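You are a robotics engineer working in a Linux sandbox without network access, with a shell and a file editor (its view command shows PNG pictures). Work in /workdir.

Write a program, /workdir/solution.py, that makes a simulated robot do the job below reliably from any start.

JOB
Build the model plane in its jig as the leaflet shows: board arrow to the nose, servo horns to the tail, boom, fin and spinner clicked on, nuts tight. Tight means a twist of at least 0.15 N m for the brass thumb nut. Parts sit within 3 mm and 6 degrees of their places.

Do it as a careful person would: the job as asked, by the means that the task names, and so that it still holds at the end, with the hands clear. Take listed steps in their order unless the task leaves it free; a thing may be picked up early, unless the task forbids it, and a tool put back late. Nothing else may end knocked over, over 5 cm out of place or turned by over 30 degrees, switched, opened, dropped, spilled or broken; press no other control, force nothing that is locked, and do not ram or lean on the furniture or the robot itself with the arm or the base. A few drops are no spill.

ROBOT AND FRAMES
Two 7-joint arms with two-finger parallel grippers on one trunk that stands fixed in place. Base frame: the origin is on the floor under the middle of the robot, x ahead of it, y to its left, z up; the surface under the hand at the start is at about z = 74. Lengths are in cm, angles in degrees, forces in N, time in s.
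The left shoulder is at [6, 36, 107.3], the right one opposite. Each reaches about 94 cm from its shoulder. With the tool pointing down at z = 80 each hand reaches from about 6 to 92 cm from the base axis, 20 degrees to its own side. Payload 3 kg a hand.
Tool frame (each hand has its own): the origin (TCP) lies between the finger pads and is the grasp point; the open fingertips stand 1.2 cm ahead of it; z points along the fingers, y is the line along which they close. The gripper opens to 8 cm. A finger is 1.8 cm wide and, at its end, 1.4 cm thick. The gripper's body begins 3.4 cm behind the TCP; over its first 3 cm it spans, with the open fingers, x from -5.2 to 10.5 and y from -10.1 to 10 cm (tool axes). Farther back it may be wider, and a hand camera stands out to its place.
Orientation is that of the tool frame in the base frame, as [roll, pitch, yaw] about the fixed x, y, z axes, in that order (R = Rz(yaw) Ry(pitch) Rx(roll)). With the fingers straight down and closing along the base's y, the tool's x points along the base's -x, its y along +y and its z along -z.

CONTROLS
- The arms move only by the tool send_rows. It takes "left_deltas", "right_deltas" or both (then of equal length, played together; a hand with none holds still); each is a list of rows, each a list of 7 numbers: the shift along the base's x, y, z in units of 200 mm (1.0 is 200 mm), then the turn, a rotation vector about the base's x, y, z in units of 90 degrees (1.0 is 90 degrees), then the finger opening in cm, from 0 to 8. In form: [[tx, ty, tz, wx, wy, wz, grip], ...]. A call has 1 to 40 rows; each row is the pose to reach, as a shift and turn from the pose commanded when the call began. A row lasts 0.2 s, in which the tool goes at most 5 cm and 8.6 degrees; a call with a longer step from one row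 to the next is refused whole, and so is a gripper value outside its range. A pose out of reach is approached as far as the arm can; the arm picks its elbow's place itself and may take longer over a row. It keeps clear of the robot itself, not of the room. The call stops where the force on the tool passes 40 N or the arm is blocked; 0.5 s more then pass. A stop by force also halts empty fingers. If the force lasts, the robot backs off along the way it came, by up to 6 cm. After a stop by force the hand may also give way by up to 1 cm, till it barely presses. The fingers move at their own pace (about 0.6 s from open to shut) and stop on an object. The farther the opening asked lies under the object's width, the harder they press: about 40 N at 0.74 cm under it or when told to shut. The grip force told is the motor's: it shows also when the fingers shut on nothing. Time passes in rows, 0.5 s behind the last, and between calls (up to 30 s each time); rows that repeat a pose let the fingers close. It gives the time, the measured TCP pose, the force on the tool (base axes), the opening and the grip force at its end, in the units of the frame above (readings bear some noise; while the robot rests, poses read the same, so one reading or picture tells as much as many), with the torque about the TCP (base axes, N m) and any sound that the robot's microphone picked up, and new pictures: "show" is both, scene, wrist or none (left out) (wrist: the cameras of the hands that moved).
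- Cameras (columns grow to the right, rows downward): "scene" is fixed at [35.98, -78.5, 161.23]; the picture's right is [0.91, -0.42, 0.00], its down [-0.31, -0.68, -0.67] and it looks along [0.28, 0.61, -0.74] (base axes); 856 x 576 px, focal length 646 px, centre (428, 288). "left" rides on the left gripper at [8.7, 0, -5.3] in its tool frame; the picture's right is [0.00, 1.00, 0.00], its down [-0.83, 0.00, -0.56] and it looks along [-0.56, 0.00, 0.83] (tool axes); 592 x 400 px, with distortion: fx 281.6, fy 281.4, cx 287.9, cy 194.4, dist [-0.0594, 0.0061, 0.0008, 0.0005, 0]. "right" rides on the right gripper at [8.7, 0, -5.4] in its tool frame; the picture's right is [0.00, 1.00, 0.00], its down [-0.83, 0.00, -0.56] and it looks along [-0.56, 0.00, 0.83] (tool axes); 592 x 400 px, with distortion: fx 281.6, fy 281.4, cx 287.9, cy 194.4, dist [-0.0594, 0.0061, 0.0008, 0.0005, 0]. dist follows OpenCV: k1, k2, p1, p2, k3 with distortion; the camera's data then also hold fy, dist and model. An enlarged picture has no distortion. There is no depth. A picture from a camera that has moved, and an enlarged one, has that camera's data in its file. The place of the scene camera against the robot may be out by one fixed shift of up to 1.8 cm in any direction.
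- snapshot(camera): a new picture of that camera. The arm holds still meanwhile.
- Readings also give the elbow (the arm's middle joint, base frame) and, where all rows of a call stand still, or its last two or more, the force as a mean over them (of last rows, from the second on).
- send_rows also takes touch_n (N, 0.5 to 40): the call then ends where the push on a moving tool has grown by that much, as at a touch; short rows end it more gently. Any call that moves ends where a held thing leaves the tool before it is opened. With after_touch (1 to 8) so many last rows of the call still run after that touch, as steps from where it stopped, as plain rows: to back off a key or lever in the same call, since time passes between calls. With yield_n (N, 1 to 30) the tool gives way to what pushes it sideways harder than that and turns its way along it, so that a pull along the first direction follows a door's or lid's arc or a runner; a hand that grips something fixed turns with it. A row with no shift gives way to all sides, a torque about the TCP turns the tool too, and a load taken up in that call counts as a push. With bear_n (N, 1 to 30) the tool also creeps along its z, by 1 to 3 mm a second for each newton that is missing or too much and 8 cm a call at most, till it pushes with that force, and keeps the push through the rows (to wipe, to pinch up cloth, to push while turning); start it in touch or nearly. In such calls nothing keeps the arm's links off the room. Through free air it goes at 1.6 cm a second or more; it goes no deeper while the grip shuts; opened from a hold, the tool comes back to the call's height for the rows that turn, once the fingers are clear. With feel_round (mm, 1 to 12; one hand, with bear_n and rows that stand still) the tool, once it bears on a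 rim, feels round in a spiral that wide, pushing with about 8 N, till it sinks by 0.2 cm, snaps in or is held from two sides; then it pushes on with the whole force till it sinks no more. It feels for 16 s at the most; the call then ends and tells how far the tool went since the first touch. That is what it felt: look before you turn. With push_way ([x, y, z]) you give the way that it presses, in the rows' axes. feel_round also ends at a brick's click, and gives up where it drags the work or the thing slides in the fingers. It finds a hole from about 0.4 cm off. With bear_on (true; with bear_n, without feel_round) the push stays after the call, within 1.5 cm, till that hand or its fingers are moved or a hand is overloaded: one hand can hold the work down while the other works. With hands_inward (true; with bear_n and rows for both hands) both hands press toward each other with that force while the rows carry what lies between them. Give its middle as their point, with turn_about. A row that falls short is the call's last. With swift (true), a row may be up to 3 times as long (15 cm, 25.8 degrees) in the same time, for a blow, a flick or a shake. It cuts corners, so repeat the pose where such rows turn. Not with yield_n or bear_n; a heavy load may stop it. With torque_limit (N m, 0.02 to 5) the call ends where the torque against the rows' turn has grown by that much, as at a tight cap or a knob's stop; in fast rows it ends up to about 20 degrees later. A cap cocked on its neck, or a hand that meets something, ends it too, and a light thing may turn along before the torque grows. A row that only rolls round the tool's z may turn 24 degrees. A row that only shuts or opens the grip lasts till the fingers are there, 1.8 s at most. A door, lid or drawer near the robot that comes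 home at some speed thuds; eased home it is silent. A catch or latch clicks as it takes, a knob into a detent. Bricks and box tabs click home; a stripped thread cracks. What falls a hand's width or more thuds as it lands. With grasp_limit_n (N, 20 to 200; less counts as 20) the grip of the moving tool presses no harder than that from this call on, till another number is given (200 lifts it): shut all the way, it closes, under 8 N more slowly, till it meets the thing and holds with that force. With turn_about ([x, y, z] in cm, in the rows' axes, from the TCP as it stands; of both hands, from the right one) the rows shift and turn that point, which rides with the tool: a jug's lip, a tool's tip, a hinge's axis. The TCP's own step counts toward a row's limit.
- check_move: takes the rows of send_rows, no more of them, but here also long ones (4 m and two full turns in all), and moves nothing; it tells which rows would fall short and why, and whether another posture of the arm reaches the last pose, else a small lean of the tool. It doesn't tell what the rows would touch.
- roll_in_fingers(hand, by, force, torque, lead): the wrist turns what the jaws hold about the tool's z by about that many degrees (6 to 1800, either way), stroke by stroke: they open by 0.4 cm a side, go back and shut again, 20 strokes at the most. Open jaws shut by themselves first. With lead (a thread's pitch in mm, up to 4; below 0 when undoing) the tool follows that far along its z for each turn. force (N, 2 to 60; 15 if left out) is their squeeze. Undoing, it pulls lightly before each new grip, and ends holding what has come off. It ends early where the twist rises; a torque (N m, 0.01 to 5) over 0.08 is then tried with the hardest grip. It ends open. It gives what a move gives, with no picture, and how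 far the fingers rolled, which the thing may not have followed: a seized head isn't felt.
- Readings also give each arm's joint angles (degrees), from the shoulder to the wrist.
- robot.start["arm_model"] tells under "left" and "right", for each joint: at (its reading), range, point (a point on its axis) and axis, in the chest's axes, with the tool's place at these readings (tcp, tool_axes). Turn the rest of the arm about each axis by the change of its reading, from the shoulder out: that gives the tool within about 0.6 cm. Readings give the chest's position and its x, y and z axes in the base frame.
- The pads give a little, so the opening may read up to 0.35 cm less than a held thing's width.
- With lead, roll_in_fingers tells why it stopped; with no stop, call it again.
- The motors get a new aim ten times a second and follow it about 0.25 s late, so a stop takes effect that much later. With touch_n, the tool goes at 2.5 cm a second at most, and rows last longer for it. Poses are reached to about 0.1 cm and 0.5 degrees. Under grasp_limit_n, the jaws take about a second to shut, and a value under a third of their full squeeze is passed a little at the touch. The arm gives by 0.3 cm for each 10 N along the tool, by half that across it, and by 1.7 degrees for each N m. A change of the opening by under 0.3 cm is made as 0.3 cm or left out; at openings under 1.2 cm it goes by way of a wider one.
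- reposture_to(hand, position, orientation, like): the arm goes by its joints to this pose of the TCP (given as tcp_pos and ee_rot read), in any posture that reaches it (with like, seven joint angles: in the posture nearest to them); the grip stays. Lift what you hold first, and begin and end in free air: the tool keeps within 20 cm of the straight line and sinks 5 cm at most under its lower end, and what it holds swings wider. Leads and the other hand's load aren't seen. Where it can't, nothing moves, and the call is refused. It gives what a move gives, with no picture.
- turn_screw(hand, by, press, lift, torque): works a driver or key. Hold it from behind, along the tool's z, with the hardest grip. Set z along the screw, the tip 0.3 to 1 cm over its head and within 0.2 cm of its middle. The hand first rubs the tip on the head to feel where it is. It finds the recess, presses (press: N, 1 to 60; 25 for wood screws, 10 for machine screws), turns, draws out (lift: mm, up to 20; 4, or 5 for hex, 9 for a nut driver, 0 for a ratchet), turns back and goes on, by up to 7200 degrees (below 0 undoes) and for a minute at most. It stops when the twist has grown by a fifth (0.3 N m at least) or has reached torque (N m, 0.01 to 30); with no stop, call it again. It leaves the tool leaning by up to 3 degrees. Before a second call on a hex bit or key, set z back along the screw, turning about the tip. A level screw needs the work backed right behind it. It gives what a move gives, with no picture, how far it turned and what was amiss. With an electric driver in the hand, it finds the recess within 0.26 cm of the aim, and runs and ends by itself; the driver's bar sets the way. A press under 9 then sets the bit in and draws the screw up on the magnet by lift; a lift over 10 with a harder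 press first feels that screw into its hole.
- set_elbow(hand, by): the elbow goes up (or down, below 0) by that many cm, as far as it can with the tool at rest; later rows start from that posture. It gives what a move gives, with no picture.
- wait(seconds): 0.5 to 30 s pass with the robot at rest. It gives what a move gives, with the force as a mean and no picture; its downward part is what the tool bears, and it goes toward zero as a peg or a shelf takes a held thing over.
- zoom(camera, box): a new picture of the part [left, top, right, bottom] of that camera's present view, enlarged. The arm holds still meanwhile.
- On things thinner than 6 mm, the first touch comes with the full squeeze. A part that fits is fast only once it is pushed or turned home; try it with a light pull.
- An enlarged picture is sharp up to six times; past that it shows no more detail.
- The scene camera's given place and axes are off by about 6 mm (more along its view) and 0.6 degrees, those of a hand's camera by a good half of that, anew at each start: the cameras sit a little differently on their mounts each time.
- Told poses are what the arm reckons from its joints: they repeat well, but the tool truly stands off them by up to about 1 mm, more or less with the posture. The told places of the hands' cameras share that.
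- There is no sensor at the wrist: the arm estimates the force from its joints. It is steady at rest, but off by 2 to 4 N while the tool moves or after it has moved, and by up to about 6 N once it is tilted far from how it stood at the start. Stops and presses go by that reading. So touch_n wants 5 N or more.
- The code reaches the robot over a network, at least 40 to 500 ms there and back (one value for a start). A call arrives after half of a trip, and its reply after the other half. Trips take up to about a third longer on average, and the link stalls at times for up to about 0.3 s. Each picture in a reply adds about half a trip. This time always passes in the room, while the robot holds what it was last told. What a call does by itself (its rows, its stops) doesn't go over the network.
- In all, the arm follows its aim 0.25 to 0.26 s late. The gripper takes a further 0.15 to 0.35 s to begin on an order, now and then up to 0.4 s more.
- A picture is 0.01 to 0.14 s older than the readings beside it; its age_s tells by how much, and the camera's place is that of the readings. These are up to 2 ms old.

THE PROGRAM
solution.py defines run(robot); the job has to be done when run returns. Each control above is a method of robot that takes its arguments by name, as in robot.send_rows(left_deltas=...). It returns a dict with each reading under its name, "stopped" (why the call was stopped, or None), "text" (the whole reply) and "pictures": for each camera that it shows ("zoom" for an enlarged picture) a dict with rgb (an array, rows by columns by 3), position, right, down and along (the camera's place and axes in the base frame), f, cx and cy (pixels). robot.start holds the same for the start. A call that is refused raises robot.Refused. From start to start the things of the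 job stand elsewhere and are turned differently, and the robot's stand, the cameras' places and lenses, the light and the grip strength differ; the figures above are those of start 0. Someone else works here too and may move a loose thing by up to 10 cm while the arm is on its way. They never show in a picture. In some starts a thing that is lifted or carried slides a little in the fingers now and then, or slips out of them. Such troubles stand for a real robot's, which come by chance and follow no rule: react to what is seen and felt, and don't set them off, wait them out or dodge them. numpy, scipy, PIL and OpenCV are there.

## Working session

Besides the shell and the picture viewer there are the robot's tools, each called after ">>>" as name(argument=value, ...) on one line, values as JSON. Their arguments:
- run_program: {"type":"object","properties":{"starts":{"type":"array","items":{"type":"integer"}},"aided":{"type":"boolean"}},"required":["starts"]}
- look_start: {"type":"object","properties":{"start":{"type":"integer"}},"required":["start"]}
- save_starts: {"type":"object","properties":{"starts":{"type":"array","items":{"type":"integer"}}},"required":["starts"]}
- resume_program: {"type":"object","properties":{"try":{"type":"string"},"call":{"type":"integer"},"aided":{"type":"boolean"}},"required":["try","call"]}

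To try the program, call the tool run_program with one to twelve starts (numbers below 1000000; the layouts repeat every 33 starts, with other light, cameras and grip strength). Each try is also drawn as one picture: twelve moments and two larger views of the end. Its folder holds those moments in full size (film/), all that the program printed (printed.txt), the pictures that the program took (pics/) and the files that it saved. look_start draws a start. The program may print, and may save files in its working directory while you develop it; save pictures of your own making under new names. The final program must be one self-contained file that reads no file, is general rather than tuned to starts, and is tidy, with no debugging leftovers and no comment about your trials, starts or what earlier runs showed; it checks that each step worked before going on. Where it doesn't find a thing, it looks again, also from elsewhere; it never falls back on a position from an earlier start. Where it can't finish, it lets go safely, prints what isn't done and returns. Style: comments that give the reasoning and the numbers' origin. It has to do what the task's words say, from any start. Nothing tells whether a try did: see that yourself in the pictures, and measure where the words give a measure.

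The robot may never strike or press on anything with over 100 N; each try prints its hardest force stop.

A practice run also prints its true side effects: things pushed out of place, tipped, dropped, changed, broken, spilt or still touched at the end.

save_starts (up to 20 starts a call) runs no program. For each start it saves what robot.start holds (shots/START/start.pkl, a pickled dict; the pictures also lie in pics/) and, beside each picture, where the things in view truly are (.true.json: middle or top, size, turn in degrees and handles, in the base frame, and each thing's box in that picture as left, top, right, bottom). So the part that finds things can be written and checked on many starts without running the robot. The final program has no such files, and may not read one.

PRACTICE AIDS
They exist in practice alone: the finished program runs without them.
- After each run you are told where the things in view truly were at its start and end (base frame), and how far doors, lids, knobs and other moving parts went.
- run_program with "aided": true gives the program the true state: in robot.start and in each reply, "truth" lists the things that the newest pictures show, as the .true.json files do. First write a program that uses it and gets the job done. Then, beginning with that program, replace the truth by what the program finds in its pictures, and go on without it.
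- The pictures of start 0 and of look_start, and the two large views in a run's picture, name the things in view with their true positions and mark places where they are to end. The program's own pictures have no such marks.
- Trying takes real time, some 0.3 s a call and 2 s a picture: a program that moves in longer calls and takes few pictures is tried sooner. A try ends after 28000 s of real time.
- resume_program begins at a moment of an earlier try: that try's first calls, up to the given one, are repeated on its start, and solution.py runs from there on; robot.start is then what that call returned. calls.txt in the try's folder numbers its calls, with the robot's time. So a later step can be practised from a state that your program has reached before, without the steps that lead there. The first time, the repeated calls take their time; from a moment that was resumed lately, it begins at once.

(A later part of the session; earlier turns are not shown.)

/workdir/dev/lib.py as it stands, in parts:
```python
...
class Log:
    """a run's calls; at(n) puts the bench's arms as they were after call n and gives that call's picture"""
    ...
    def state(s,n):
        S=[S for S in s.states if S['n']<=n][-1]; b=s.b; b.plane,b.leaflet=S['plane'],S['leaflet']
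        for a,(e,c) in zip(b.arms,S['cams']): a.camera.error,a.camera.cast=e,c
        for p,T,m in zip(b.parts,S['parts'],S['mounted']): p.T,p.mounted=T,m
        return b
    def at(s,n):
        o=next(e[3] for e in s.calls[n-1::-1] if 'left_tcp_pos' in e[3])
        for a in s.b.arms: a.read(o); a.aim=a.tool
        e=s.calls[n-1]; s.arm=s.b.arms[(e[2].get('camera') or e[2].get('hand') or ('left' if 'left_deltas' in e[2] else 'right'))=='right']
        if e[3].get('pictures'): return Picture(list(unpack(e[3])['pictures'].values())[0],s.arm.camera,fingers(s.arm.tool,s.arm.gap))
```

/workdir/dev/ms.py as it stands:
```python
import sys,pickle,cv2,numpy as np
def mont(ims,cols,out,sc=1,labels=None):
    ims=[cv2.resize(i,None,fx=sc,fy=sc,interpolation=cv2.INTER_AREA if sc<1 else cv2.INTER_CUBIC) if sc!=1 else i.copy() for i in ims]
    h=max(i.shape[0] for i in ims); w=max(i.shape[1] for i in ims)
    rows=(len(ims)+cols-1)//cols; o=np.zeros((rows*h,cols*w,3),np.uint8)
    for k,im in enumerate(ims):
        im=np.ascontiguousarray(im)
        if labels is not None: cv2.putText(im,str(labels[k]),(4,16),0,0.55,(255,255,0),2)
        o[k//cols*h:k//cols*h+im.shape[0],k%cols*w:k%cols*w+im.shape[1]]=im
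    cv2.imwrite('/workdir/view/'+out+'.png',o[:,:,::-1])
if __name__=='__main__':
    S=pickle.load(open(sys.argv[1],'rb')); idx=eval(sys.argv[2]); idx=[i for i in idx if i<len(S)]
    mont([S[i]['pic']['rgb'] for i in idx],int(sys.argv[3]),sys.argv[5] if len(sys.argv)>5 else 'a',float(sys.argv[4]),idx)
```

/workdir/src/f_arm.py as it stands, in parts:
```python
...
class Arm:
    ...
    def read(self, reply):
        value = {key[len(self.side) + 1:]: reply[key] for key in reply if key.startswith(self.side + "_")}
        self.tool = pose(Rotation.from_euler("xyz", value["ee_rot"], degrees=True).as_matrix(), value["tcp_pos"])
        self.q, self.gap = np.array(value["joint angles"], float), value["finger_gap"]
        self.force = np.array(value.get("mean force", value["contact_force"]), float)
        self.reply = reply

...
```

```bash
cd /workdir; awk '$1>=893 && $1<=985' runs/036_start103/log.txt | sed -E 's/ +/ /g' | cut -c1-260; cat dev/c1.py; python dev/c1.py 036_start103 903 917
```

```text
893 base 0.90/395 [-0.12 -0.2 0.14] [ 0.08 0.29 -0.87] [0.56 0.13 0.13]
893 seat 0.77/584 [-0.05 0.09 0.1 ] [-1.12 -0.15 0.4 ]
893 red-tipped wing mount r c0.4 w4.8+1.2/0.7 +0>+0 h[0. 0.17 2.25]
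899 sight 0.67/797 [-0.01 -0.02 -0.07] [ 0.17 -0.06 0.19]
903 sight 0.66/748 [-0.06 0.05 -0.12] [-0.04 0.05 -0.16]
904 shut gap 4.63 of 4.80 15.7
910 hold 0.67 0.67/750 [-0.13 0.07 0.18] [0.17 0.03 0.48] [-0.14 0.07 0.19] [0.17 0.03 0.48]
910 base 0.68/538 [-0.03 0.02 0.01] [-0.01 0.07 -0.03] [0.07 0.05 0.16]
912 in left 1.96 of 4.84 [-0.2 -0.2 -1.7] stopped in row 20 (right hand): the force on the tool change False
913 on left 0.31 [-0.04 -0.01 -0.31] [ 1.82 0.51 -0.39] False 
917 base 0.70/641 [-0.07 0.03 0.03] [0.03 0.09 0.02] [0.06 0.04 0.11]
917 seat 0.73/565 [ 0.11 0.27 -0.28] [ 0.37 -0.32 0.49]
917 green-tipped wing mount l c0.4 w4.8+1.2/0.7 -0>+0 h[ 0. -0.17 2.25]
923 sight 0.70/709 [ 0.02 0.02 -0.06] [ 0.03 -0.05 -0.16]
927 sight 0.70/779 [-0.02 0.01 -0.04] [-0.07 -0.16 -0. ]
928 shut gap 4.64 of 4.80 16.3
934 hold 0.67 0.67/658 [-0.22 -0.04 0.08] [-0.2 0.89 -0.25] [-0.39 -0.07 0.18] [ 0.48 -0.15 -0.42]
934 base 0.75/335 [-0.01 -0.05 0.01] [0.1 0.09 0.01] [0.12 0.19 0.13]
936 in left 3.91 of 4.84 [0. 0.1 1.9] stopped in row 10 (left hand): the force on the tool changed False
937 on left 3.81 [-0.03 -0.11 -3.81] [-3.07 -0.3 9.25] False 
941 base 0.74/401 [ 0.01 -0.06 0.04] [0.13 0.09 0.02] [0.12 0.11 0.15]
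941 seat 0.24/670 [-0.08 -0.08 1.46] [5.83 1.18 0.38]
941 TROUBLE it doesn't show in its place
947 green-tipped wing merit 0.18 0.67/0.31 0.63/0.25 0.57/0.31 0.53/0.25 [ 54.93 4.13 74.15 -0. 0.1 -84.19]
947 green-tipped wing merit 0.05 0.54/0.21 [ 59.3 6.69 77.17 167.99 0.01 71.51]
947 green-tipped wing merit 0.01 0.50/0.16 [ 53.11 8.41 77.18 168.01 -0.01 75.97]
949 green-tipped wing merit 0.00 0.48/0.19 0.38/0.21 [ 48.4 0.97 77.06 168.02 0.03 -98.34]
957 aloft green-tipped wing 0.68 0.67/2229 [ 3.03 -5.37 11. 10.32 -7.73 -0.98] None -0.8540787637233734
957 green-tipped wing mount r c0.7 w4.8+1.2/0.7 -8>+10 h[ 0. -0.1 2.26]
962 sight 0.78/714 [ 0.07 0.07 -0.07] [-0.02 0.1 -0.2 ]
966 sight 0.74/789 [ 0.02 -0.01 0.02] [-0.02 0.01 0.13]
967 shut gap 4.61 of 4.80 17.2
972 hold 0.63 0.66/687 [-0.01 0.01 -0.03] [-0.51 1.65 -0.43] [-0.17 -0.02 0.08] [ 0.4 0.17 -0.51]
972 base 0.75/354 [ 0.01 0.01 -0. ] [0.02 0.16 0.03] [0.12 0.11 0.16]
974 in left 3.78 of 4.84 [-1. 0.3 0.1] stopped in row 10 (right hand): the force on the tool change False
975 on left 3.66 [ 0.46 0.01 -3.63] [-4.72 -2.13 9.71] False 
979 base 0.73/392 [ 0.09 0.05 -0.01] [ 0.03 -0.06 -0.05] [0.1 0.22 0.17]
979 seat 0.40/715 [ 0.21 -0.29 2.18] [ 6.35 -3.05 1.84]
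979 green-tipped wing mount r c0.8 w1.8+0.7/0.7 +0>+0 h[0. 0. 3.2]
983 sight 0.19/1018 [ 0.03 0.37 -0.03] [0.01 0.02 0.17]
985 TROUBLE the hand touched something 2.4 cm early
"calls of a run between two numbers"
exec(open('/workdir/dev/lib.py').read())
L=[e for e in readlog(sys.argv[1]) if e[0]=='call']
for n in range(int(sys.argv[2]),int(sys.argv[3])+1):
    _,name,kw,o=L[n-1]
    s=kw.get('camera') or kw.get('hand') or ('left' if 'left_deltas' in kw else 'right')
    if 'left_tcp_pos' not in o: print(n,name,s); continue
    d=kw.get(s+'_deltas'); extra={k:(np.round(v,2).tolist()) for k,v in kw.items() if k not in (s+'_deltas','hand','like','position','orientation')}
    print(n,name,s[0],'t%.1f'%o['t'],(f"{len(d)}r {np.array(d[-1][:3])*20} g{d[-1][6]:.1f}" if d else ''),extra,'->',np.array(o[s+'_tcp_pos']),np.array(o[s+'_ee_rot']),'F',np.array(o[s+'_contact_force']),'gap',o[s+'_finger_gap'],(o['stopped'] or '')[:70],o.get('heard') or '')
903 snapshot right
904 send_rows r t1666.1 2r [0. 0. 0.] g0.0 {'grasp_limit_n': 20} -> [ 72.11 -26.8   76.34] [-179.9    0.1   -6. ] F [ 0.6  1.1 -1.2] gap 4.63  
905 send_rows r t1667.5 3r [ 0.01 -0.04  3.29] g0.0 {} -> [ 72.1  -26.8   79.61] [-179.9    0.    -6. ] F [-0.4  1.6 -3.2] gap 4.55  
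906 reposture_to r t1669.4  {} -> [ 72.15 -26.83  89.95] [-179.9    0.    -6. ] F [ 0.2  0.2 -1.2] gap 4.55  
907 reposture_to r t1675.6  {} -> [67.7  -1.45 90.76] [179.9   0.1 179.8] F [-1.5  0.2 -1.5] gap 4.55  
908 send_rows r t1676.5 1r [ 0.   0.  -1.3] g0.0 {} -> [67.75 -1.45 89.5 ] [179.9   0.1 179.8] F [-0.4  0.3 -1. ] gap 4.55  
909 zoom right
910 snapshot right
911 send_rows r t1678.4 2r [-0.23 -0.06 -0.4 ] g0.0 {} -> [67.44 -1.48 89.04] [ 179.9    0.1 -179.7] F [ 1.2  0.5 -0.1] gap 4.55  
912 send_rows r t1683.0 27r [-0.   -0.   -5.24] g0.0 {'touch_n': 6.0} -> [67.54 -1.47 85.79] [-180.     0.1 -179.7] F [-0.2 -0.2 -1.7] gap 4.63 stopped in row 20 (right hand): the force on the tool changed by as mu 
913 send_rows r t1684.3 3r [0. 0. 0.] g0.0 {'bear_n': 12, 'push_way': [-0.0, -0.0, -1.0]} -> [67.52 -1.49 84.14] [ 179.9    0.1 -179.8] F [ 2.5 -0.5  0.4] gap 4.64  
914 send_rows r t1685.9 1r [0. 0. 0.] g5.5 {} -> [67.52 -1.49 84.15] [ 179.9    0.1 -179.8] F [-0.3  0.2  0.3] gap 5.54  
915 send_rows r t1687.8 6r [-0.01 -0.01  3.8 ] g5.5 {} -> [67.45 -1.49 87.94] [-180.     0.1 -179.8] F [-0.1 -0.3 -1.7] gap 5.54  
916 zoom right
917 snapshot right
```

```bash
cd /workdir; cat dev/v1.py; python dev/v1.py 036_start103 908 915 932 940
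```

```text
"pictures of a run at given call numbers"
exec(open('/workdir/dev/lib.py').read())
L=Log(sys.argv[1]); ims=[]
for n in map(int,sys.argv[2:]):
    b=L.state(n); p=L.at(n)
    if p is None: print(n,L.calls[n-1][1]); continue
    ims.append(overlay(p,[t for t in b.things() if t[0] not in (NEXT_BENCH,)]))
mont(ims,3,'a',1)
908 send_rows
915 send_rows
932 send_rows
```

```bash
cd /workdir; for r in runs/03[45]_* runs/036_*; do awk -v r=${r#runs/} '/tipped wing mount/{p=1; printf "\n%s %s %s %s ", r,$2,$5,$7; next} /^[0-9]+ [a-z]/{p=0} p&&/  (shut|in|on|seat) /{ if($2=="shut") printf "g%s ",$4; else if ($2=="seat") {s=$0; sub(/^[0-9]+ +seat/,"",s); printf "| %s",s} else printf "%s %s ",$2,$4}' $r/log.txt; done | sed -E 's/ +/ /g; s/-tipped//' | grep -E " in " | cut -c1-130
```

```text
034_start66 red r w1.8+1.2/0.7 g1.76 in 0.01 | 0.65/930 [ 0.01 -0.02 -0.02] [ 0.07 -0.51 0.02]
034_start66 green r w4.8+1.2/0.7 g4.67 in 4.77 on -0.05 | 0.76/701 [ 0.08 -0.01 -0.01] [ 0.33 -0.07 -0.23]
034_start67 red l w1.8+1.2/0.7 g1.78 in 0.03 | 0.75/892 [ 0.09 -0.03 -0.02] [-0.02 -0.13 -0.17]
034_start67 green r w1.8+1.2/0.7 g1.78 in 0.05 | 0.59/921 [ 0.04 -0.06 -0.01] [-0.12 -0.72 0.32]
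034_start68 red r w1.8+1.2/0.7 g1.76 in 0.06 | 0.64/967 [ 0.13 -0.02 0.1 ] [-0.16 -0.47 0.07]
034_start68 green r w1.8+1.2/0.7 g1.76 in 0.02 | 0.60/936 [ 0.06 0.01 -0.02] [-0.27 -0.71 0.35]
034_start72 red r w1.8+1.2/0.7 g1.72 in -0.01 | 0.65/970 [0.05 0.03 0.03] [-0.04 -0.4 0.15]
034_start72 green l w1.8+1.2/0.7 g1.77 in 0.07 | 0.70/921 [ 0.13 -0. -0.03] [ 0.2 0.3 -0.18]
034_start74 red r w1.8+1.2/0.7 g1.76 in 0.02 | 0.64/957 [ 0.08 -0.02 0.08] [-0.06 -0.48 0.2 ]
034_start74 green r w1.8+1.2/0.7 g1.76 in 0.03 | 0.62/972 [ 0.05 -0. 0.01] [-0.13 -0.62 -0.1 ]
035_start110 red r w1.8+1.2/0.7 g1.76 in 0.02 | 0.66/932 [ 0.05 -0.02 0. ] [ 0.13 -0.6 0.05]
035_start110 green r w1.8+1.2/0.7 g1.76 in 0.02 | 0.64/954 [ 0.05 -0.03 0.02] [-0.12 -0.69 0.06]
035_start75 red r w1.8+1.2/0.7 g1.76 in 0.03 | 0.74/934 [ 0.09 -0.02 -0.02] [ 0.04 -0.28 -0.12]
035_start75 green r w1.8+1.2/0.7 g1.79 in 0.02 | 0.60/933 [ 0.06 0.02 -0.01] [-0.15 -0.65 0.3 ]
035_start76 red r w4.8+1.2/0.7 g4.67 in 0.06 | 0.76/564 [ 0.05 0.02 -0.05] [-0.02 0.15 -0.06]
035_start76 green l w1.8+1.2/0.7 g1.77 in 4.76 on -0.10 | 0.67/934 [ 0.21 0.02 -0.05] [ 0.11 0.26 -0.43]
035_start78 red r w1.8+1.2/0.7 g1.76 in 0.02 | 0.65/940 [ 0.02 -0.02 -0.01] [ 0.09 -0.52 -0.08]
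035_start78 green l w1.8+1.2/0.7 g1.76 in 1.97 on 1.28 | 0.72/958 [ 0.16 -0.03 -0. ] [-0.05 0.43 -0.66]
035_start79 red r w1.8+1.2/0.7 g1.77 in 0.05 | 0.66/946 [ 0.06 -0.02 0.01] [ 0.19 -0.56 -0.08]
035_start79 green r w1.8+1.2/0.7 g1.77 in 0.06 | 0.63/927 [ 0.04 0.01 -0.01] [-0.13 -0.61 0.25]
035_start80 red r w1.8+1.2/0.7 g1.76 in 0.02 | 0.64/956 [0.1 0.04 0.03] [-0.17 -0.28 -0.06]
035_start80 green l w1.8+1.2/0.7 g1.76 in 4.73 on -0.12 | 0.72/947 [ 0.16 0.03 -0.04] [ 0.13 0.19 -0.37]
035_start81 red r w1.8+1.2/0.7 g1.79 in 0.05 | 0.60/959 [0.06 0.02 0.03] [-0.03 -0.62 -0.19]
035_start81 green r w1.8+1.2/0.7 g1.75 in 0.04 | 0.59/934 [ 0.05 -0.01 -0.02] [-0.13 -0.85 0.16]
035_start83 red r w1.8+1.2/0.7 g1.78 in -0.01 | 0.63/932 [ 0.04 -0.01 -0.02] [ 0.12 -0.61 -0.22]
035_start83 green r w1.8+1.2/0.7 g1.78 in 0.02 | 0.61/962 [0.05 0.01 0.02] [-0.26 -0.68 -0.06]
035_start84 red r w1.8+1.2/0.7 g1.77 in -0.01 | 0.64/941 [ 0.06 -0. 0. ] [ 0.05 -0.53 -0.05]
035_start84 green r w1.8+1.2/0.7 g1.77 in 0.02 | 0.63/961 [ 0.06 -0.01 0.03] [-0.08 -0.65 0.13]
035_start85 red r w4.8+1.2/0.7 g4.58 in 0.89 on 0.08 | 0.70/712 [ 0.12 -0.21 -0.26] [ 0.72 -0.05 0.35]
035_start85 green r w1.8+1.2/0.7 g1.77 in 0.04 | 0.59/928 [ 0.02 -0. -0.02] [-0.16 -0.74 0.53]
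035_start86 red r w4.8+1.2/0.7 g4.66 in 0.02 | 0.78/557 [ 0.05 0.04 -0.04] [0.13 0.18 0.71]
035_start86 green r w1.8+1.2/0.7 g1.78 in 0.02 | 0.61/924 [ 0.04 0. -0.02] [-0.18 -0.72 0.27]
036_start102 red l w4.8+1.2/0.7 g4.59 in 4.72 on 1.96 | 0.19/479 [ 0.02 -0.06 -0.75] [ 0.99 1.01 -2.02]
036_start102 red r w1.8+1.2/0.7 g1.78 in 1.96 on 1.40 | 0.36/958 [ 0.15 -0.16 -0.24] [-1.41 -0.32 1.21]
036_start102 red r w1.8+1.2/0.7 g1.77 in 1.92 on 1.58 | 0.56/955 [-0.06 -0.02 0.69] [-3.83 -0.77 -0.48]
036_start102 red r w4.8+1.2/0.7 g4.54 in 2.18 on 1.64 | 0.37/705 [ 0.05 0.06 -0.23] [-3.19 -1.23 -1.34]
036_start102 red l w4.8+1.2/0.7 g4.55 in 1.61 on 1.56 | 0.39/728 [0.09 0.11 0.42] [ 0.31 1.62 -1.4 ]
036_start102 red l w4.8+1.2/0.7 g4.56 in 1.81 on 1.78 | 0.64/710 [ 0.07 -0.11 1.03] [-2.5 -1.37 -0.13]
036_start102 green r w1.8+1.2/0.7 g1.76 in 5.70 on 5.20 in 5.52 on 0.84 | 0.12/988 [-0.04 0.05 0.6 ] [ 1.43 -0.96 0.36]
036_start102 green l w4.8+0.6/0.7 g4.63 in 2.52 on 1.82 | 0.18/640 [-0.01 -0.04 -0.41] [ 2.39 1.67 -0.53]
036_start102 green r w4.8+1.2/0.7 g4.63 in 0.12 | 0.76/722 [0.09 0.02 0.05] [-0.41 -1.36 -0.4 ]
036_start103 red r w4.8+1.2/0.7 g4.63 in 1.96 on 0.31 | 0.73/565 [ 0.11 0.27 -0.28] [ 0.37 -0.32 0.49]
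036_start103 green l w4.8+1.2/0.7 g4.64 in 3.91 on 3.81 | 0.24/670 [-0.08 -0.08 1.46] [5.83 1.18 0.38]
036_start103 green r w4.8+1.2/0.7 g4.61 in 3.78 on 3.66 | 0.40/715 [ 0.21 -0.29 2.18] [ 6.35 -3.05 1.84]
036_start106 red r w4.8+1.2/0.7 g4.66 in 0.10 | 0.75/557 [ 0.06 0.07 -0.08] [0.01 0.2 0.36]
036_start106 green r w1.8+1.2/0.7 g1.77 in 0.07 | 0.59/921 [ 0.03 -0.01 -0. ] [-0.1 -0.63 0.18]
036_start87 red l w4.8+1.2/0.7 g4.45 in 4.79 on 2.10 | 0.21/475 [-0.02 0.02 -0.82] [ 0.6 -0.3 -0.89]
036_start87 red r w4.8+1.2/0.7 g4.52 in 2.04 on 1.45 | 0.30/580 [-0.13 -0.03 -0.29] [2.22 1.45 1.44]
036_start87 red r w1.8+1.2/0.7 g1.77 in 2.18 on 2.04 | 0.28/944 [ 0.03 0.05 -0.15] [-0.55 2.11 2.07]
036_start87 red r w4.8+1.2/0.7 g4.54 in 1.77 on 1.07 | 0.67/530 [ 0.08 -0.25 0.59] [-5.11 -0.1 1.21]
036_start87 red r w4.8+1.2/0.7 g4.54 in 1.95 on 1.90 | 0.37/694 [ 0.15 0.01 -0.11] [-0.4 0.04 -0.27]
036_start87 red r w4.8+1.2/0.7 g4.54 in 2.17 on 2.02 | 0.37/694 [ 0.06 0.05 -0.02] [-0.33 -0.74 0.02]
036_start87 red r w4.8+1.2/0.7 g4.54 in 2.32 on 2.09 | 0.38/745 [-0.03 0.16 -0.07] [-6.82 1.51 -0.98]
036_start87 red l w4.8+1.2/0.7 g4.54 in 2.11 on 2.08 | 0.64/674 [ 0.06 -0.11 1.3 ] [ 0.71 -1.11 -0.18]
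036_start88 red r w1.8+1.2/0.7 g1.77 in 0.05 | 0.65/949 [0.03 0.02 0.03] [-0.09 -0.41 0.04]
036_start88 green r w1.8+1.2/0.7 g1.77 in 0.06 | 0.63/966 [ 0.06 -0.04 0.04] [-0.11 -0.67 0.27]
036_start99 red r w1.8+1.2/0.7 g1.77 in 0.02 | 0.63/941 [ 0.08 -0. -0.02] [ 0.13 -0.59 0.12]
036_start99 green r w4.8+1.2/0.7 g4.65 in 4.74 on -0.06 | 0.75/698 [ 0.06 -0.01 0.01] [ 0.21 -0.02 -0.55]
```

```bash
cd /workdir; grep -n "red-tipped wing mount" runs/036_start87/log.txt | cut -c1-100 | head; a=$(grep -m1 "DROP red" runs/036_start87/log.txt | cut -d' ' -f1); awk -v a=$a '$1>=a-22 && $1<=a+130' runs/036_start87/log.txt | grep -v merit | sed -E 's/ +/ /g' | cut -c1-190
```

```text
233:557 red-tipped wing mount r c0.8 w4.8+1.2/0.7 +0>+0 h[0.   0.17 2.25]
241:586 red-tipped wing mount l c2.7 w1.8+1.2/0.7 -34>-10 h[-0.3   0.    3.37]
244:591 red-tipped wing mount l c2.4 w4.8+1.2/0.7 +21>-10 h[0.   0.1  2.26]
247:595 red-tipped wing mount l c2.3 w4.8+1.2/0.7 +21>-10 h[0.   0.1  2.26]
263:629 red-tipped wing mount r c0.4 w4.8+1.2/0.7 +4>+0 h[0.   0.17 2.25]
280:664 red-tipped wing mount r c0.8 w1.8+0.7/0.7 +0>+0 h[0.  0.  3.2]
287:678 red-tipped wing mount r c0.8 w1.8+0.7/0.7 +0>+0 h[0.  0.  3.2]
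294:692 red-tipped wing mount r c0.8 w1.8+1.2/0.7 +0>+0 h[0.  0.  3.2]
310:728 red-tipped wing mount r c0.4 w4.8+1.2/0.7 +6>+0 h[0.   0.17 2.25]
320:749 red-tipped wing mount r c0.8 w1.8+0.7/0.7 +0>+0 h[0.  0.  3.2]
549 hold 0.85 0.85/282 [-0.02 -0.11 0.02] [ 0.04 -0.76 0.38] [ 0.01 -0.11 -0. ] [ 0.22 -1.83 0.51]
549 base 0.77/276 [0.1 0.05 0.1 ] [ 0.1 0.59 -0.2 ] [0.03 0.57 0.16]
551 in left 0.16 of 1.20 [2.2 0.8 2.5] False
552 on left 0.03 [ 0.05 -0.03 -0.07] [-1.77 -3.55 9.34] True heard: snap / stops so far: 1, the hardest at 40 N
553 press 14 [67.14 23.52 85.77] [-3.84 -5.03 13.38] stops so far: 1, the hardest at 40 N
557 base 0.82/193 [ 0.08 -0.15 0.02] [ 0.36 0.4 -0.46] [0.07 0.5 0.36]
557 seat 0.76/416 [-0.16 -0.01 0.12] [ 0.54 -0.71 0.24]
557 red-tipped wing mount r c0.8 w4.8+1.2/0.7 +0>+0 h[0. 0.17 2.25]
562 sight 0.65/814 [-0.05 0.06 -0.13] [ 0.15 -0.07 0.28]
566 sight 0.60/726 [ 0.04 0.04 -0.1 ] [ 0.02 -0.08 -0.12]
567 shut gap 4.58 of 4.80 17.7
571 DROP red-tipped wing [ 2.82 5.61 15.37]
573 TROUBLE dropped on purpose
586 aloft red-tipped wing 0.60 0.59/2137 [ 3.01 5.32 11.15 -16.77 -20.14 8.4 ] None -0.5802929401397705
586 red-tipped wing mount l c2.7 w1.8+1.2/0.7 -34>-10 h[-0.3 0. 3.37]
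591 sight 0.63/1076 [-0.09 -0.53 -0.08] [0.33 0.29 0.19]
591 TROUBLE it has moved a little
591 red-tipped wing mount l c2.4 w4.8+1.2/0.7 +21>-10 h[0. 0.1 2.26]
595 sight 0.68/767 [0.16 0.5 0.04] [ 0.11 0.24 -0.4 ]
595 TROUBLE it has moved a little
595 red-tipped wing mount l c2.3 w4.8+1.2/0.7 +21>-10 h[0. 0.1 2.26]
598 sight 0.67/805 [ 0.04 -0.01 0.01] [ 0.01 0.09 -0.11]
602 sight 0.62/800 [ 0.18 -0.01 0.02] [ 0.51 -0.36 0.47]
603 shut gap 4.45 of 4.80 16.6
608 hold 0.58 0.55/810 [ 0.25 0.19 -0.15] [ 1.11 -1.1 -0.06] [-0.24 0.05 0.15] [ 0.71 -1.36 -0.66]
608 base 0.67/477 [-0.05 0.08 0.04] [ 0.21 -0. 0.04] [0.1 0.05 0.13]
610 in left 4.79 of 4.84 [-0.3 0.3 1.2] stopped in row 6 (left hand): the force on the tool changed False
611 on left 2.10 [-0.42 -0.02 -2.06] [-0.89 0.3 4.89] False stops so far: 1, the hardest at 40 N / stopped in row 3 (left hand): it sank and bears again, or is held from two sides; the comma
615 base 0.68/662 [-0.03 0.07 0.01] [ 0.19 -0.05 -0.02] [0.07 0.03 0.1 ]
615 seat 0.21/475 [-0.02 0.02 -0.82] [ 0.6 -0.3 -0.89]
615 TROUBLE it doesn't show in its place
629 aloft red-tipped wing 0.56 0.60/2205 [ 2.77 5.32 9.43 -3.4 2.02 -0.14] None -0.8935276652686298
629 red-tipped wing mount r c0.4 w4.8+1.2/0.7 +4>+0 h[0. 0.17 2.25]
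633 sight 0.59/823 [ 0.1 -0.01 -0.06] [-0.25 -0.2 0.3 ]
637 sight 0.62/713 [ 0.03 -0.05 0.06] [-0.26 -0.02 -0.28]
638 shut gap 4.52 of 4.80 20.1
643 hold 0.56 0.58/770 [-0.03 0.08 -0.02] [ 1.05 -0.34 0.64] [-0.03 0.08 -0.02] [ 1.06 -0.26 0.7 ]
643 base 0.65/535 [-0.06 0. 0.04] [ 0.2 -0.01 0.04] [0.07 0.05 0.16]
645 in left 2.04 of 4.84 [ 0.9 -3.4 -1. ] stopped in row 19 (right hand): the force on the tool change False
646 on left 1.45 [-0.05 0.02 -1.45] [ 1.82 -3.61 3.53] False stops so far: 1, the hardest at 40 N
650 base 0.67/614 [-0.07 0.01 0.04] [0.18 0.14 0.06] [0.06 0.05 0.12]
650 seat 0.30/580 [-0.13 -0.03 -0.29] [2.22 1.45 1.44]
650 TROUBLE it doesn't show in its place
664 aloft red-tipped wing 0.58 0.58/2145 [ 2.71 5.36 8.79 -0.19 1.92 -0.16] 1.4605726659616642 -0.8761554636061192
664 red-tipped wing mount r c0.8 w1.8+0.7/0.7 +0>+0 h[0. 0. 3.2]
668 sight 0.56/1034 [-0.13 0.1 0.05] [ 0.2 -0.04 0.37]
672 sight 0.50/1014 [0.05 0.02 0.02] [-0.18 -0.12 -0.22]
673 shut gap 1.79 of 1.80 18.7
674 press 8 [72.53 -6.22 85.66] [-0.5 -4.19 3.95] stops so far: 1, the hardest at 40 N
678 base 0.77/578 [-0.05 -0. 0.05] [-0.02 -0.08 0. ] [0.04 0.08 0.13]
678 seat 0.56/934 [-0.14 0.07 0.88] [-0.18 -1.3 -0.32]
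678 red-tipped wing mount r c0.8 w1.8+0.7/0.7 +0>+0 h[0. 0. 3.2]
682 sight 0.56/1001 [0.02 0.14 0. ] [ 0.05 0.1 -0.2 ]
686 sight 0.48/1014 [-0. 0.02 0.09] [-0.06 0.38 0.29]
687 shut gap 1.79 of 1.80 18.2
688 press 8 [72.62 -6.08 85.28] [-1.63 -3.47 5.68] stops so far: 1, the hardest at 40 N
692 base 0.76/594 [0.01 0.03 0.03] [-0.05 -0.02 0.01] [0.04 0.08 0.13]
692 seat 0.56/935 [-0.08 0.09 0.8 ] [-0. -2.08 -0.62]
692 red-tipped wing mount r c0.8 w1.8+1.2/0.7 +0>+0 h[0. 0. 3.2]
697 sight 0.58/988 [-0.03 0.09 -0.06] [0.11 0.02 0.13]
701 sight 0.48/1017 [-0. 0.01 0.03] [-0.02 0.31 0.23]
```

```bash
cd /workdir; cat > dev/k15.py <<'E'
exec(open('/workdir/dev/lib.py').read())
L=Log('036_start87'); ims=[]
for n in (561,562,649,650,677,678):
    b=L.state(n+ (0 if n<600 else 0)); p=L.at(n)
    ims.append(p.rgb)
mont(ims,2,'a',1)
E
python dev/k15.py
```

```text
(no output)
```

View /workdir/view/a.png

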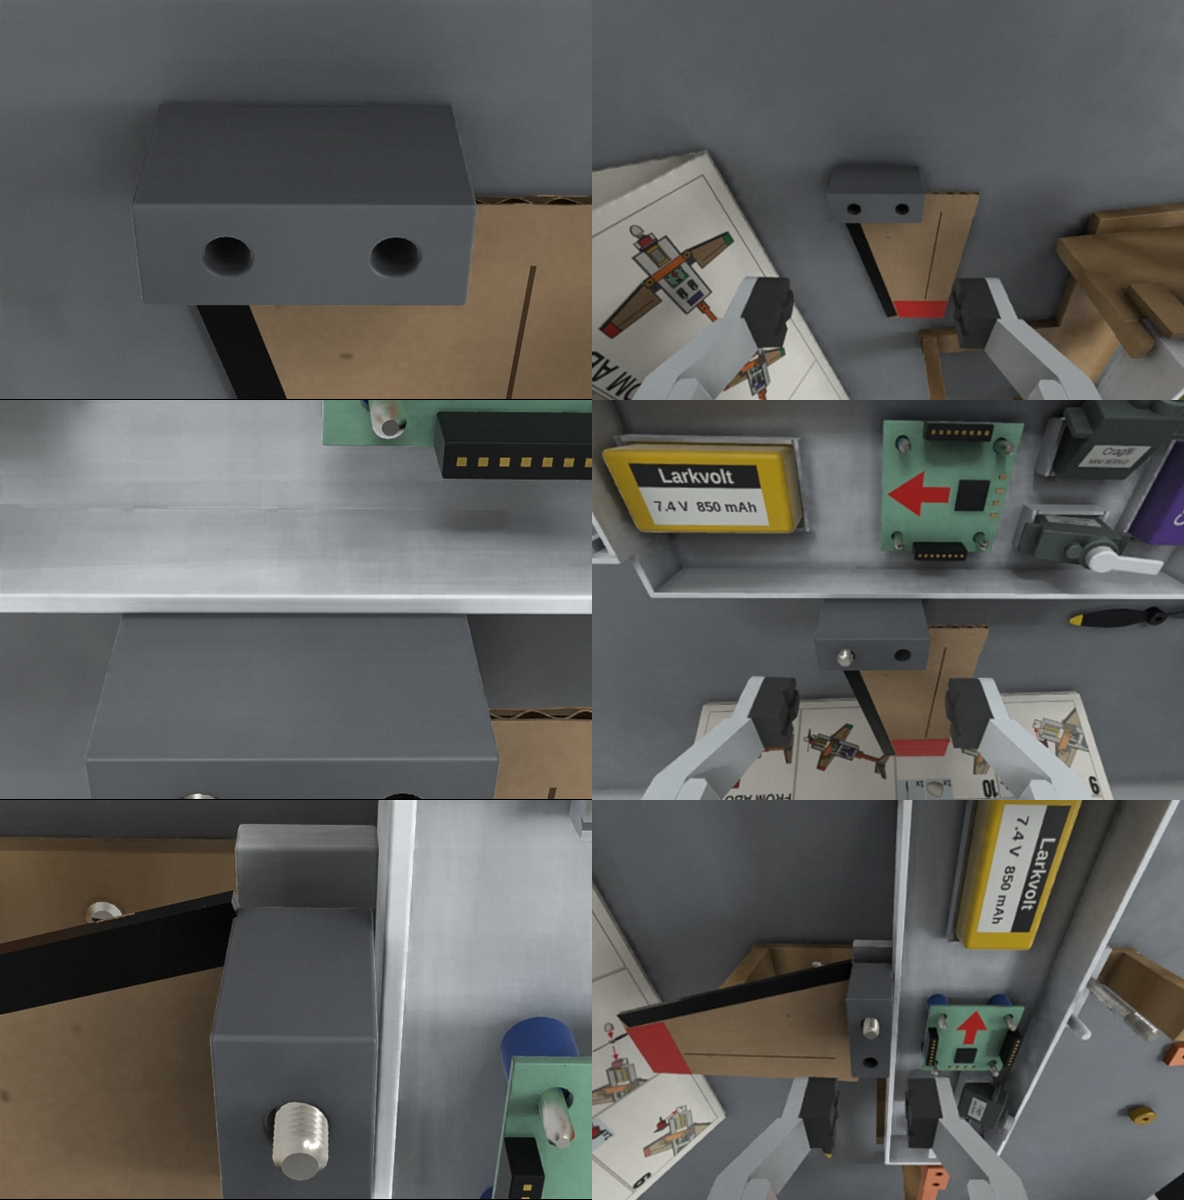

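```bash
cd /workdir; cat src/c_vision.py
```

```text
# ----------------------------------------------------------------------------------------------
# Pictures, and fitting a shape's edges to them.
# ----------------------------------------------------------------------------------------------

TABLE = 74.0

# Colours against the bare table's (which counts as grey of value 1): hue and its tolerance in degrees,
# then the spans of saturation and value.  Taken from the parts' pixels under different lights.
PAINTS = {"white": (0, 180, -1, 0.2, 1.27, 99), "black": (0, 180, -1, 2, 0, 0.42), "slate": (0, 180, -1, 0.22, 0.25, 0.78),
          "grey": (0, 180, -1, 0.22, 0.3, 0.88), "yellow": (47, 9, 0.5, 2, 0.3, 99), "brass": (46, 10, 0.42, 2, 0.2, 99),
          "orange": (19, 8, 0.42, 2, 0.3, 99), "red": (0, 11, 0.42, 2, 0.25, 99), "card": (31, 8, 0.24, 0.54, 0.6, 99),
          "wood": (32, 10, 0.26, 0.7, 0.25, 99), "purple": (262, 20, 0.17, 2, 0.3, 99), "blue": (221, 17, 0.35, 2, 0.25, 99),
          "mint": (135, 28, 0.11, 0.4, 0.8, 99), "green": (138, 22, 0.36, 2, 0.3, 99)}


def ramp(value, edge, width):
    return np.clip((value - edge) / width + 0.5, 0, 1)


class Camera:
    """What is known about one camera: how it sits against its told place, and how it shows the table's grey."""

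    def __init__(self):
        self.error, self.cast = np.eye(4), None


class Picture:
    """One picture as from a plain pinhole camera.  T is the camera's pose: x right, y down, z ahead."""

    def __init__(self, data, camera, hand=()):
        rgb = np.ascontiguousarray(data["rgb"][:, :, :3])
        self.height, self.width = rgb.shape[:2]
        # The told centre counts from the picture's corner, OpenCV from the first pixel's middle.
        self.f, self.centre = float(data["f"]), np.array([data["cx"], data["cy"]], float) - 0.5
        if data.get("dist") is not None:
            K = np.array([[self.f, 0, self.centre[0]], [0, data.get("fy", self.f), self.centre[1]], [0, 0, 1]])
            plain = K.copy()
            plain[1, 1] = self.f
            maps = cv2.initUndistortRectifyMap(K, np.array(data["dist"], float), None, plain,
                                               (self.width, self.height), cv2.CV_32FC1)
            rgb = cv2.remap(rgb, *maps, cv2.INTER_CUBIC, borderMode=cv2.BORDER_REPLICATE)
        self.rgb, self.camera, self.hand = rgb, camera, list(hand)
        axes = np.array([data["right"], data["down"], data["along"]], float).T
        self.told = pose(Rotation.from_matrix(axes).as_matrix(), data["position"])

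    @property
    def T(self):
        return self.told @ self.camera.error

    @property
    def eye(self):
        return self.T[:3, 3]

    @cached_property
    def smooth(self):
        return cv2.GaussianBlur(self.rgb.astype(np.float32), (0, 0), 0.8)

    def scale(self, point):
        """Pixels to the cm at that point."""
        return self.f / max(apply(inv(self.T), point)[2], 3)

    def pixels(self, local):
        """Where points given in the camera's frame show."""
        return self.centre + self.f * local[..., :2] / np.maximum(local[..., 2:], 1e-3)

    def project(self, points):
        return self.pixels(apply(inv(self.T), points))

    def inside(self, uv, border=0):
        return (uv[..., 0] >= border) & (uv[..., 0] <= self.width - 1 - border) \
            & (uv[..., 1] >= border) & (uv[..., 1] <= self.height - 1 - border)

    def on_level(self, uv, z):
        """The points at height z that show at these pixels."""
        uv = np.asarray(uv, float)
        rays = np.concatenate([(uv - self.centre) / self.f, np.ones(uv.shape[:-1] + (1,))], -1) @ self.T[:3, :3].T
        return self.eye + rays * (z - self.eye[2]) / np.minimum(rays[..., 2:], -1e-3)

    def covered(self, things, grown=0):
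        """A mask of the pixels that these (shape, pose) pairs cover, grown by so many pixels."""
        mask = np.zeros((self.height, self.width), np.uint8)
        for shape, T in things:
            M = inv(self.T) @ T
            for solid in shape.solids:
                local = apply(M, solid.points)
                front, back = local[local[:, 2] >= 1], local[local[:, 2] < 1]
                if len(front):
                    # What reaches behind the camera is cut off 1 cm ahead of it.
                    cuts = front[:, None] + (back - front[:, None]) * (front[:, None, 2:] - 1) / (front[:, None, 2:] - back[:, 2:])
                    uv = self.pixels(np.vstack([front, cuts.reshape(-1, 3)]))
                    cv2.fillConvexPoly(mask, cv2.convexHull((uv * 8).astype(np.int32)), 1, cv2.LINE_8, 3)
        return cv2.dilate(mask, np.ones((2 * grown + 1,) * 2, np.uint8)) > 0

    def paints(self, hidden):
        """For each paint, how well each pixel agrees with it (0 to 255).  Most of what isn't hidden is table."""
        rgb = cv2.GaussianBlur(self.rgb.astype(np.float32), (0, 0), 0.6) + 1
        few, bare = rgb[::6, ::6], ~hidden[::6, ::6] | hidden.all()
        if self.camera.cast is None:
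            self.camera.cast = np.median(few[bare] / few[bare].mean(1, keepdims=True), axis=0)
        few = few / self.camera.cast
        bare &= np.ptp(few, axis=2) < 0.2 * few.max(2)
        # The table's brightness varies with shadows: take the median over a third of a radian round each pixel.
        level = np.where(bare, few.max(2), np.median(few.max(2)[bare]) if bare.any() else 128)
        level = cv2.medianBlur(np.clip(level, 1, 255).astype(np.uint8), int(self.f / 36) * 2 + 1)
        level = cv2.resize(level.astype(np.float32), (self.width, self.height))
        hue, saturation, value = cv2.split(cv2.cvtColor(rgb / self.camera.cast / level[..., None], cv2.COLOR_RGB2HSV))
        # A white part in the plane's shade is only brighter than that shade: what is left when spots under 3.3 cm go.
        size = int(3.3 * self.f / max(self.eye[2] - TABLE, 10))
        shade = cv2.morphologyEx(np.where(hidden | (saturation > 0.3), 9, value), cv2.MORPH_OPEN, np.ones((size, size), np.uint8))
        values = {"white": value / np.clip(shade + 0.08, 0.5, 1)}
        return {name: (255 * ramp(tolerance, np.abs((hue - h + 180) % 360 - 180), 5 if tolerance < 180 else 1e-3)
                       * ramp(saturation, s0, 0.08) * ramp(s1, saturation, 0.08)
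                       * ramp(values.get(name, value), v0, 0.15 * v0 + 1e-3) * ramp(v1, value, 0.15)).astype(np.uint8)
                for name, (h, tolerance, s0, s1, v0, v1) in PAINTS.items()}


class Trace:
    """The edges of a shape that should show in a picture, and the steps in colour found beside them.

    `reach` is how many pixels to either side are searched; `others` are (shape, pose) pairs that may hide it.
    """

    def __init__(self, picture, shape, T, reach, others=(), most=500, region=None):
        self.picture = picture
        M = inv(picture.T) @ T
        eye = inv(M)[:3, 3]
        rays = unit(eye - shape.at)
        c1, c2 = np.sum(shape.n1 * rays, 1), np.sum(shape.n2 * rays, 1)
        i = np.flatnonzero(np.where(shape.smooth, c1 * c2 < 0, np.maximum(c1, c2) > 0.1))
        if region is not None:
            i = i[region(shape.at[i])]
        local = apply(M, shape.at[i])
        uv = picture.pixels(local)
        seen = (local[:, 2] > 1) & picture.inside(uv, 4)
        i, local, uv = i[seen], local[seen], uv[seen]
        tangent = picture.pixels(local + shape.along[i] @ M[:3, :3].T * shape.length[i, None]) - uv
        run = np.cumsum(np.linalg.norm(tangent, axis=1))
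        spacing = max(2.5, run[-1] / (1.5 * most)) if len(run) else 1
        pick = np.flatnonzero(np.diff(np.floor(run / spacing), prepend=0) > 0)
        pick = pick[~shape.hides(eye, shape.at[i[pick]])]
        for other, place in [*others, *picture.hand]:
            N = inv(place) @ T
            pick = pick[~other.hides(apply(N, eye), apply(N, shape.at[i[pick]]), other.slack)]
        self.index = i[pick]
        self.at, self.uv, self.tangent = shape.at[self.index], uv[pick], unit(tangent[pick])
        self.outline = (c1 * c2)[self.index] < 0
        self.normal = self.tangent[:, ::-1] * (1, -1)
        self._search(int(np.ceil(reach)) + 1)

    def _search(self, reach, keep=4):
        n = len(self.at)
        self.offset, self.strength = np.zeros((n, keep)), np.zeros((n, keep))
        if not n:
            return
        s = np.arange(-reach - 1, reach + 2)
        line = self.uv[:, None] + s[None, :, None] * self.normal[:, None]
        profile = sum(cv2.remap(self.picture.smooth, (line + k * self.tangent[:, None]).astype(np.float32), None,
                                cv2.INTER_LINEAR, borderMode=cv2.BORDER_REPLICATE) for k in (-1.5, 0, 1.5)) / 3
        step = np.linalg.norm(profile[:, 2:] - profile[:, :-2], axis=2) / (2 * np.sqrt(3))
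        before, here, after = step[:, :-2], step[:, 1:-1], step[:, 2:]
        # A peak counts by how far it stands over its flanks, which leaves out soft shadows.
        padded = np.pad(step, ((0, 0), (3, 3)), mode="edge")
        flank = (padded[:, 1:-7] + padded[:, 7:-1]) / 2
        peak = np.where((here >= before) & (here > after), np.maximum(here - 0.7 * flank, 0), 0)
        best = np.argsort(-peak, axis=1)[:, :keep]
        fine = 0.5 * (before - after) / np.minimum(before - 2 * here + after, -1e-6)
        rows = np.arange(n)[:, None]
        self.offset[:, :best.shape[1]] = best - (reach - 1) + np.clip(fine[rows, best], -0.5, 0.5)
        # Grain gives steps of under 1 grey level a pixel; from about 4 on, a step is surely an edge.
        self.strength[:, :best.shape[1]] = peak[rows, best] ** 2 / (peak[rows, best] ** 2 + 2.0 ** 2)

    def misfit(self, M, sigma):
        """For the shape at pose M in the camera's frame: each point's distance to its edge in pixels,
        how much to trust that, and the distance's derivative by the point's place in the camera's frame."""
        local = apply(M, self.at)
        moved = np.sum((self.picture.pixels(local) - self.uv) * self.normal, 1)
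        gaps = self.offset - moved[:, None]
        chance = self.strength * np.exp(-0.5 * (gaps / sigma) ** 2)
        total = chance.sum(1)
        gap = (chance * gaps).sum(1) / (total + 1e-12)
        scale = self.picture.f / local[:, 2:]
        slope = np.c_[self.normal * scale, -np.sum(self.normal * local[:, :2], 1, keepdims=True) * scale / local[:, 2:]]
        return gap, total / (total + 0.25), slope

    def support(self, M, sigma=1.0):
        """For each point, how surely an edge lies within about sigma pixels of it (0 to 1)."""
        moved = np.sum((self.picture.pixels(apply(M, self.at)) - self.uv) * self.normal, 1)
        return (self.strength * np.exp(-0.5 * ((self.offset - moved[:, None]) / sigma) ** 2)).max(1)


class Fit:
    """A shape's pose, moved so that its edges fall on those in the pictures.

    `spread` says how far off the pose T may be: three shifts and three angles, in `axes`, about `pivot`.
    `slack` is how far beside each edge to search (cm).  Afterwards `T` is the pose, `moved` the nudge that led
    to it, `covariance` that nudge's, and `support` the share of the `count` edge points that were found.
    """

    def __init__(self, shape, T, pictures, spread, slack, axes=np.eye(4), pivot=None, others=(), region=None):
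        middle = apply(T, shape.middle) if pivot is None else pivot
        spread = np.r_[spread[:3], np.radians(spread[3:])]
        self.T, self.frame, self.moved, self.covariance = T, pose(axes, middle), np.zeros(6), np.diag(spread ** 2)
        self.support, self.count, self.proof = 0.0, 0, 0.0
        reach = slack
        while True:
            traces = [Trace(p, shape, self.T, min(reach * p.scale(middle) + 2, 70), others, region=region) for p in pictures]
            traces = [t for t in traces if len(t.at) >= 8]
            if not traces:
                return
            # The shapes are right to about 0.15 mm, and no edge is found to better than a pixel.
            floor = [max(1.0, 0.015 * t.picture.scale(middle)) for t in traces]
            sigmas = [max(low, reach * t.picture.scale(middle) / 3) for low, t in zip(floor, traces)]
            if reach == slack:
                self.moved = self._guess(traces, sigmas, spread, slack)
                sigmas = [max(low, sigma / 2) for low, sigma in zip(floor, sigmas)]
            for _ in range(5):
                self.T = self.frame @ nudge(self.moved) @ inv(self.frame) @ T
                H, b = np.diag(spread ** -2), -self.moved / spread ** 2
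                for t, sigma in zip(traces, sigmas):
                    gap, trust, J = self._slopes(t, sigma)
                    # Errors along an edge go together: a picture is worth some 40 separate measurements.
                    weight = trust * min(1, 40 / len(gap)) / (sigma / 2) ** 2
                    # An outline that is 0.06 mm too wide all round shows just like one that is nearer.
                    swell = np.sum(unit(t.uv - t.uv.mean(0)) * t.normal, 1) * 0.006 * t.picture.scale(middle)
                    pull = (J - np.outer(swell, (swell * weight) @ J) / (swell ** 2 @ weight + 1)).T * weight
                    H, b = H + pull @ J, b + pull @ gap
                self.moved += np.linalg.solve(H, b)
            self.T = self.frame @ nudge(self.moved) @ inv(self.frame) @ T
            if reach < slack and sigmas == floor:
                break
            reach /= 2.5
        found = np.concatenate([t.support(inv(t.picture.T) @ self.T, 1.3 * sigma) for t, sigma in zip(traces, sigmas)])
        self.support, self.count, self.covariance = found.mean(), len(found), np.linalg.inv(H)
        # A glimpse of a few edge points proves little: by chance, a fifth of them meet some edge.
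        self.proof = self.support + (0.2 - self.support) / (1 + self.count / (20 * shape.radius))

    def _slopes(self, trace, sigma):
        to_camera = inv(trace.picture.T)
        gap, trust, slope = trace.misfit(to_camera @ self.T, sigma)
        slope = slope @ (to_camera @ self.frame)[:3, :3]
        return gap, trust, np.c_[slope, np.cross(apply(inv(self.frame) @ self.T, trace.at) - self.moved[:3], slope)]

    def _guess(self, traces, sigmas, spread, slack):
        """The best of many trial nudges, lest an edge be drawn to its neighbour."""
        lever = np.linalg.norm(apply(inv(self.frame) @ self.T, traces[0].at), axis=1).mean()
        size = np.minimum(spread, slack / 2 / np.array([1, 1, 1, lever, lever, lever]))
        draws = size * np.random.default_rng(0).normal(size=(600, 6)) * np.linspace(0, 1.2, 600)[:, None] ** 0.5
        score = -0.5 * np.sum((draws / spread) ** 2, 1)
        for t, sigma in zip(traces, sigmas):
            few = slice(None, None, len(t.at) // 150 + 1)
            moved = draws @ self._slopes(t, sigma)[2][few].T
            near = t.strength[few] * np.exp(-2 * ((t.offset[few] - moved[..., None]) / sigma) ** 2)
            score += near.max(2).mean(1) * min(len(t.at), 100)
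        return draws[score.argmax()]
```

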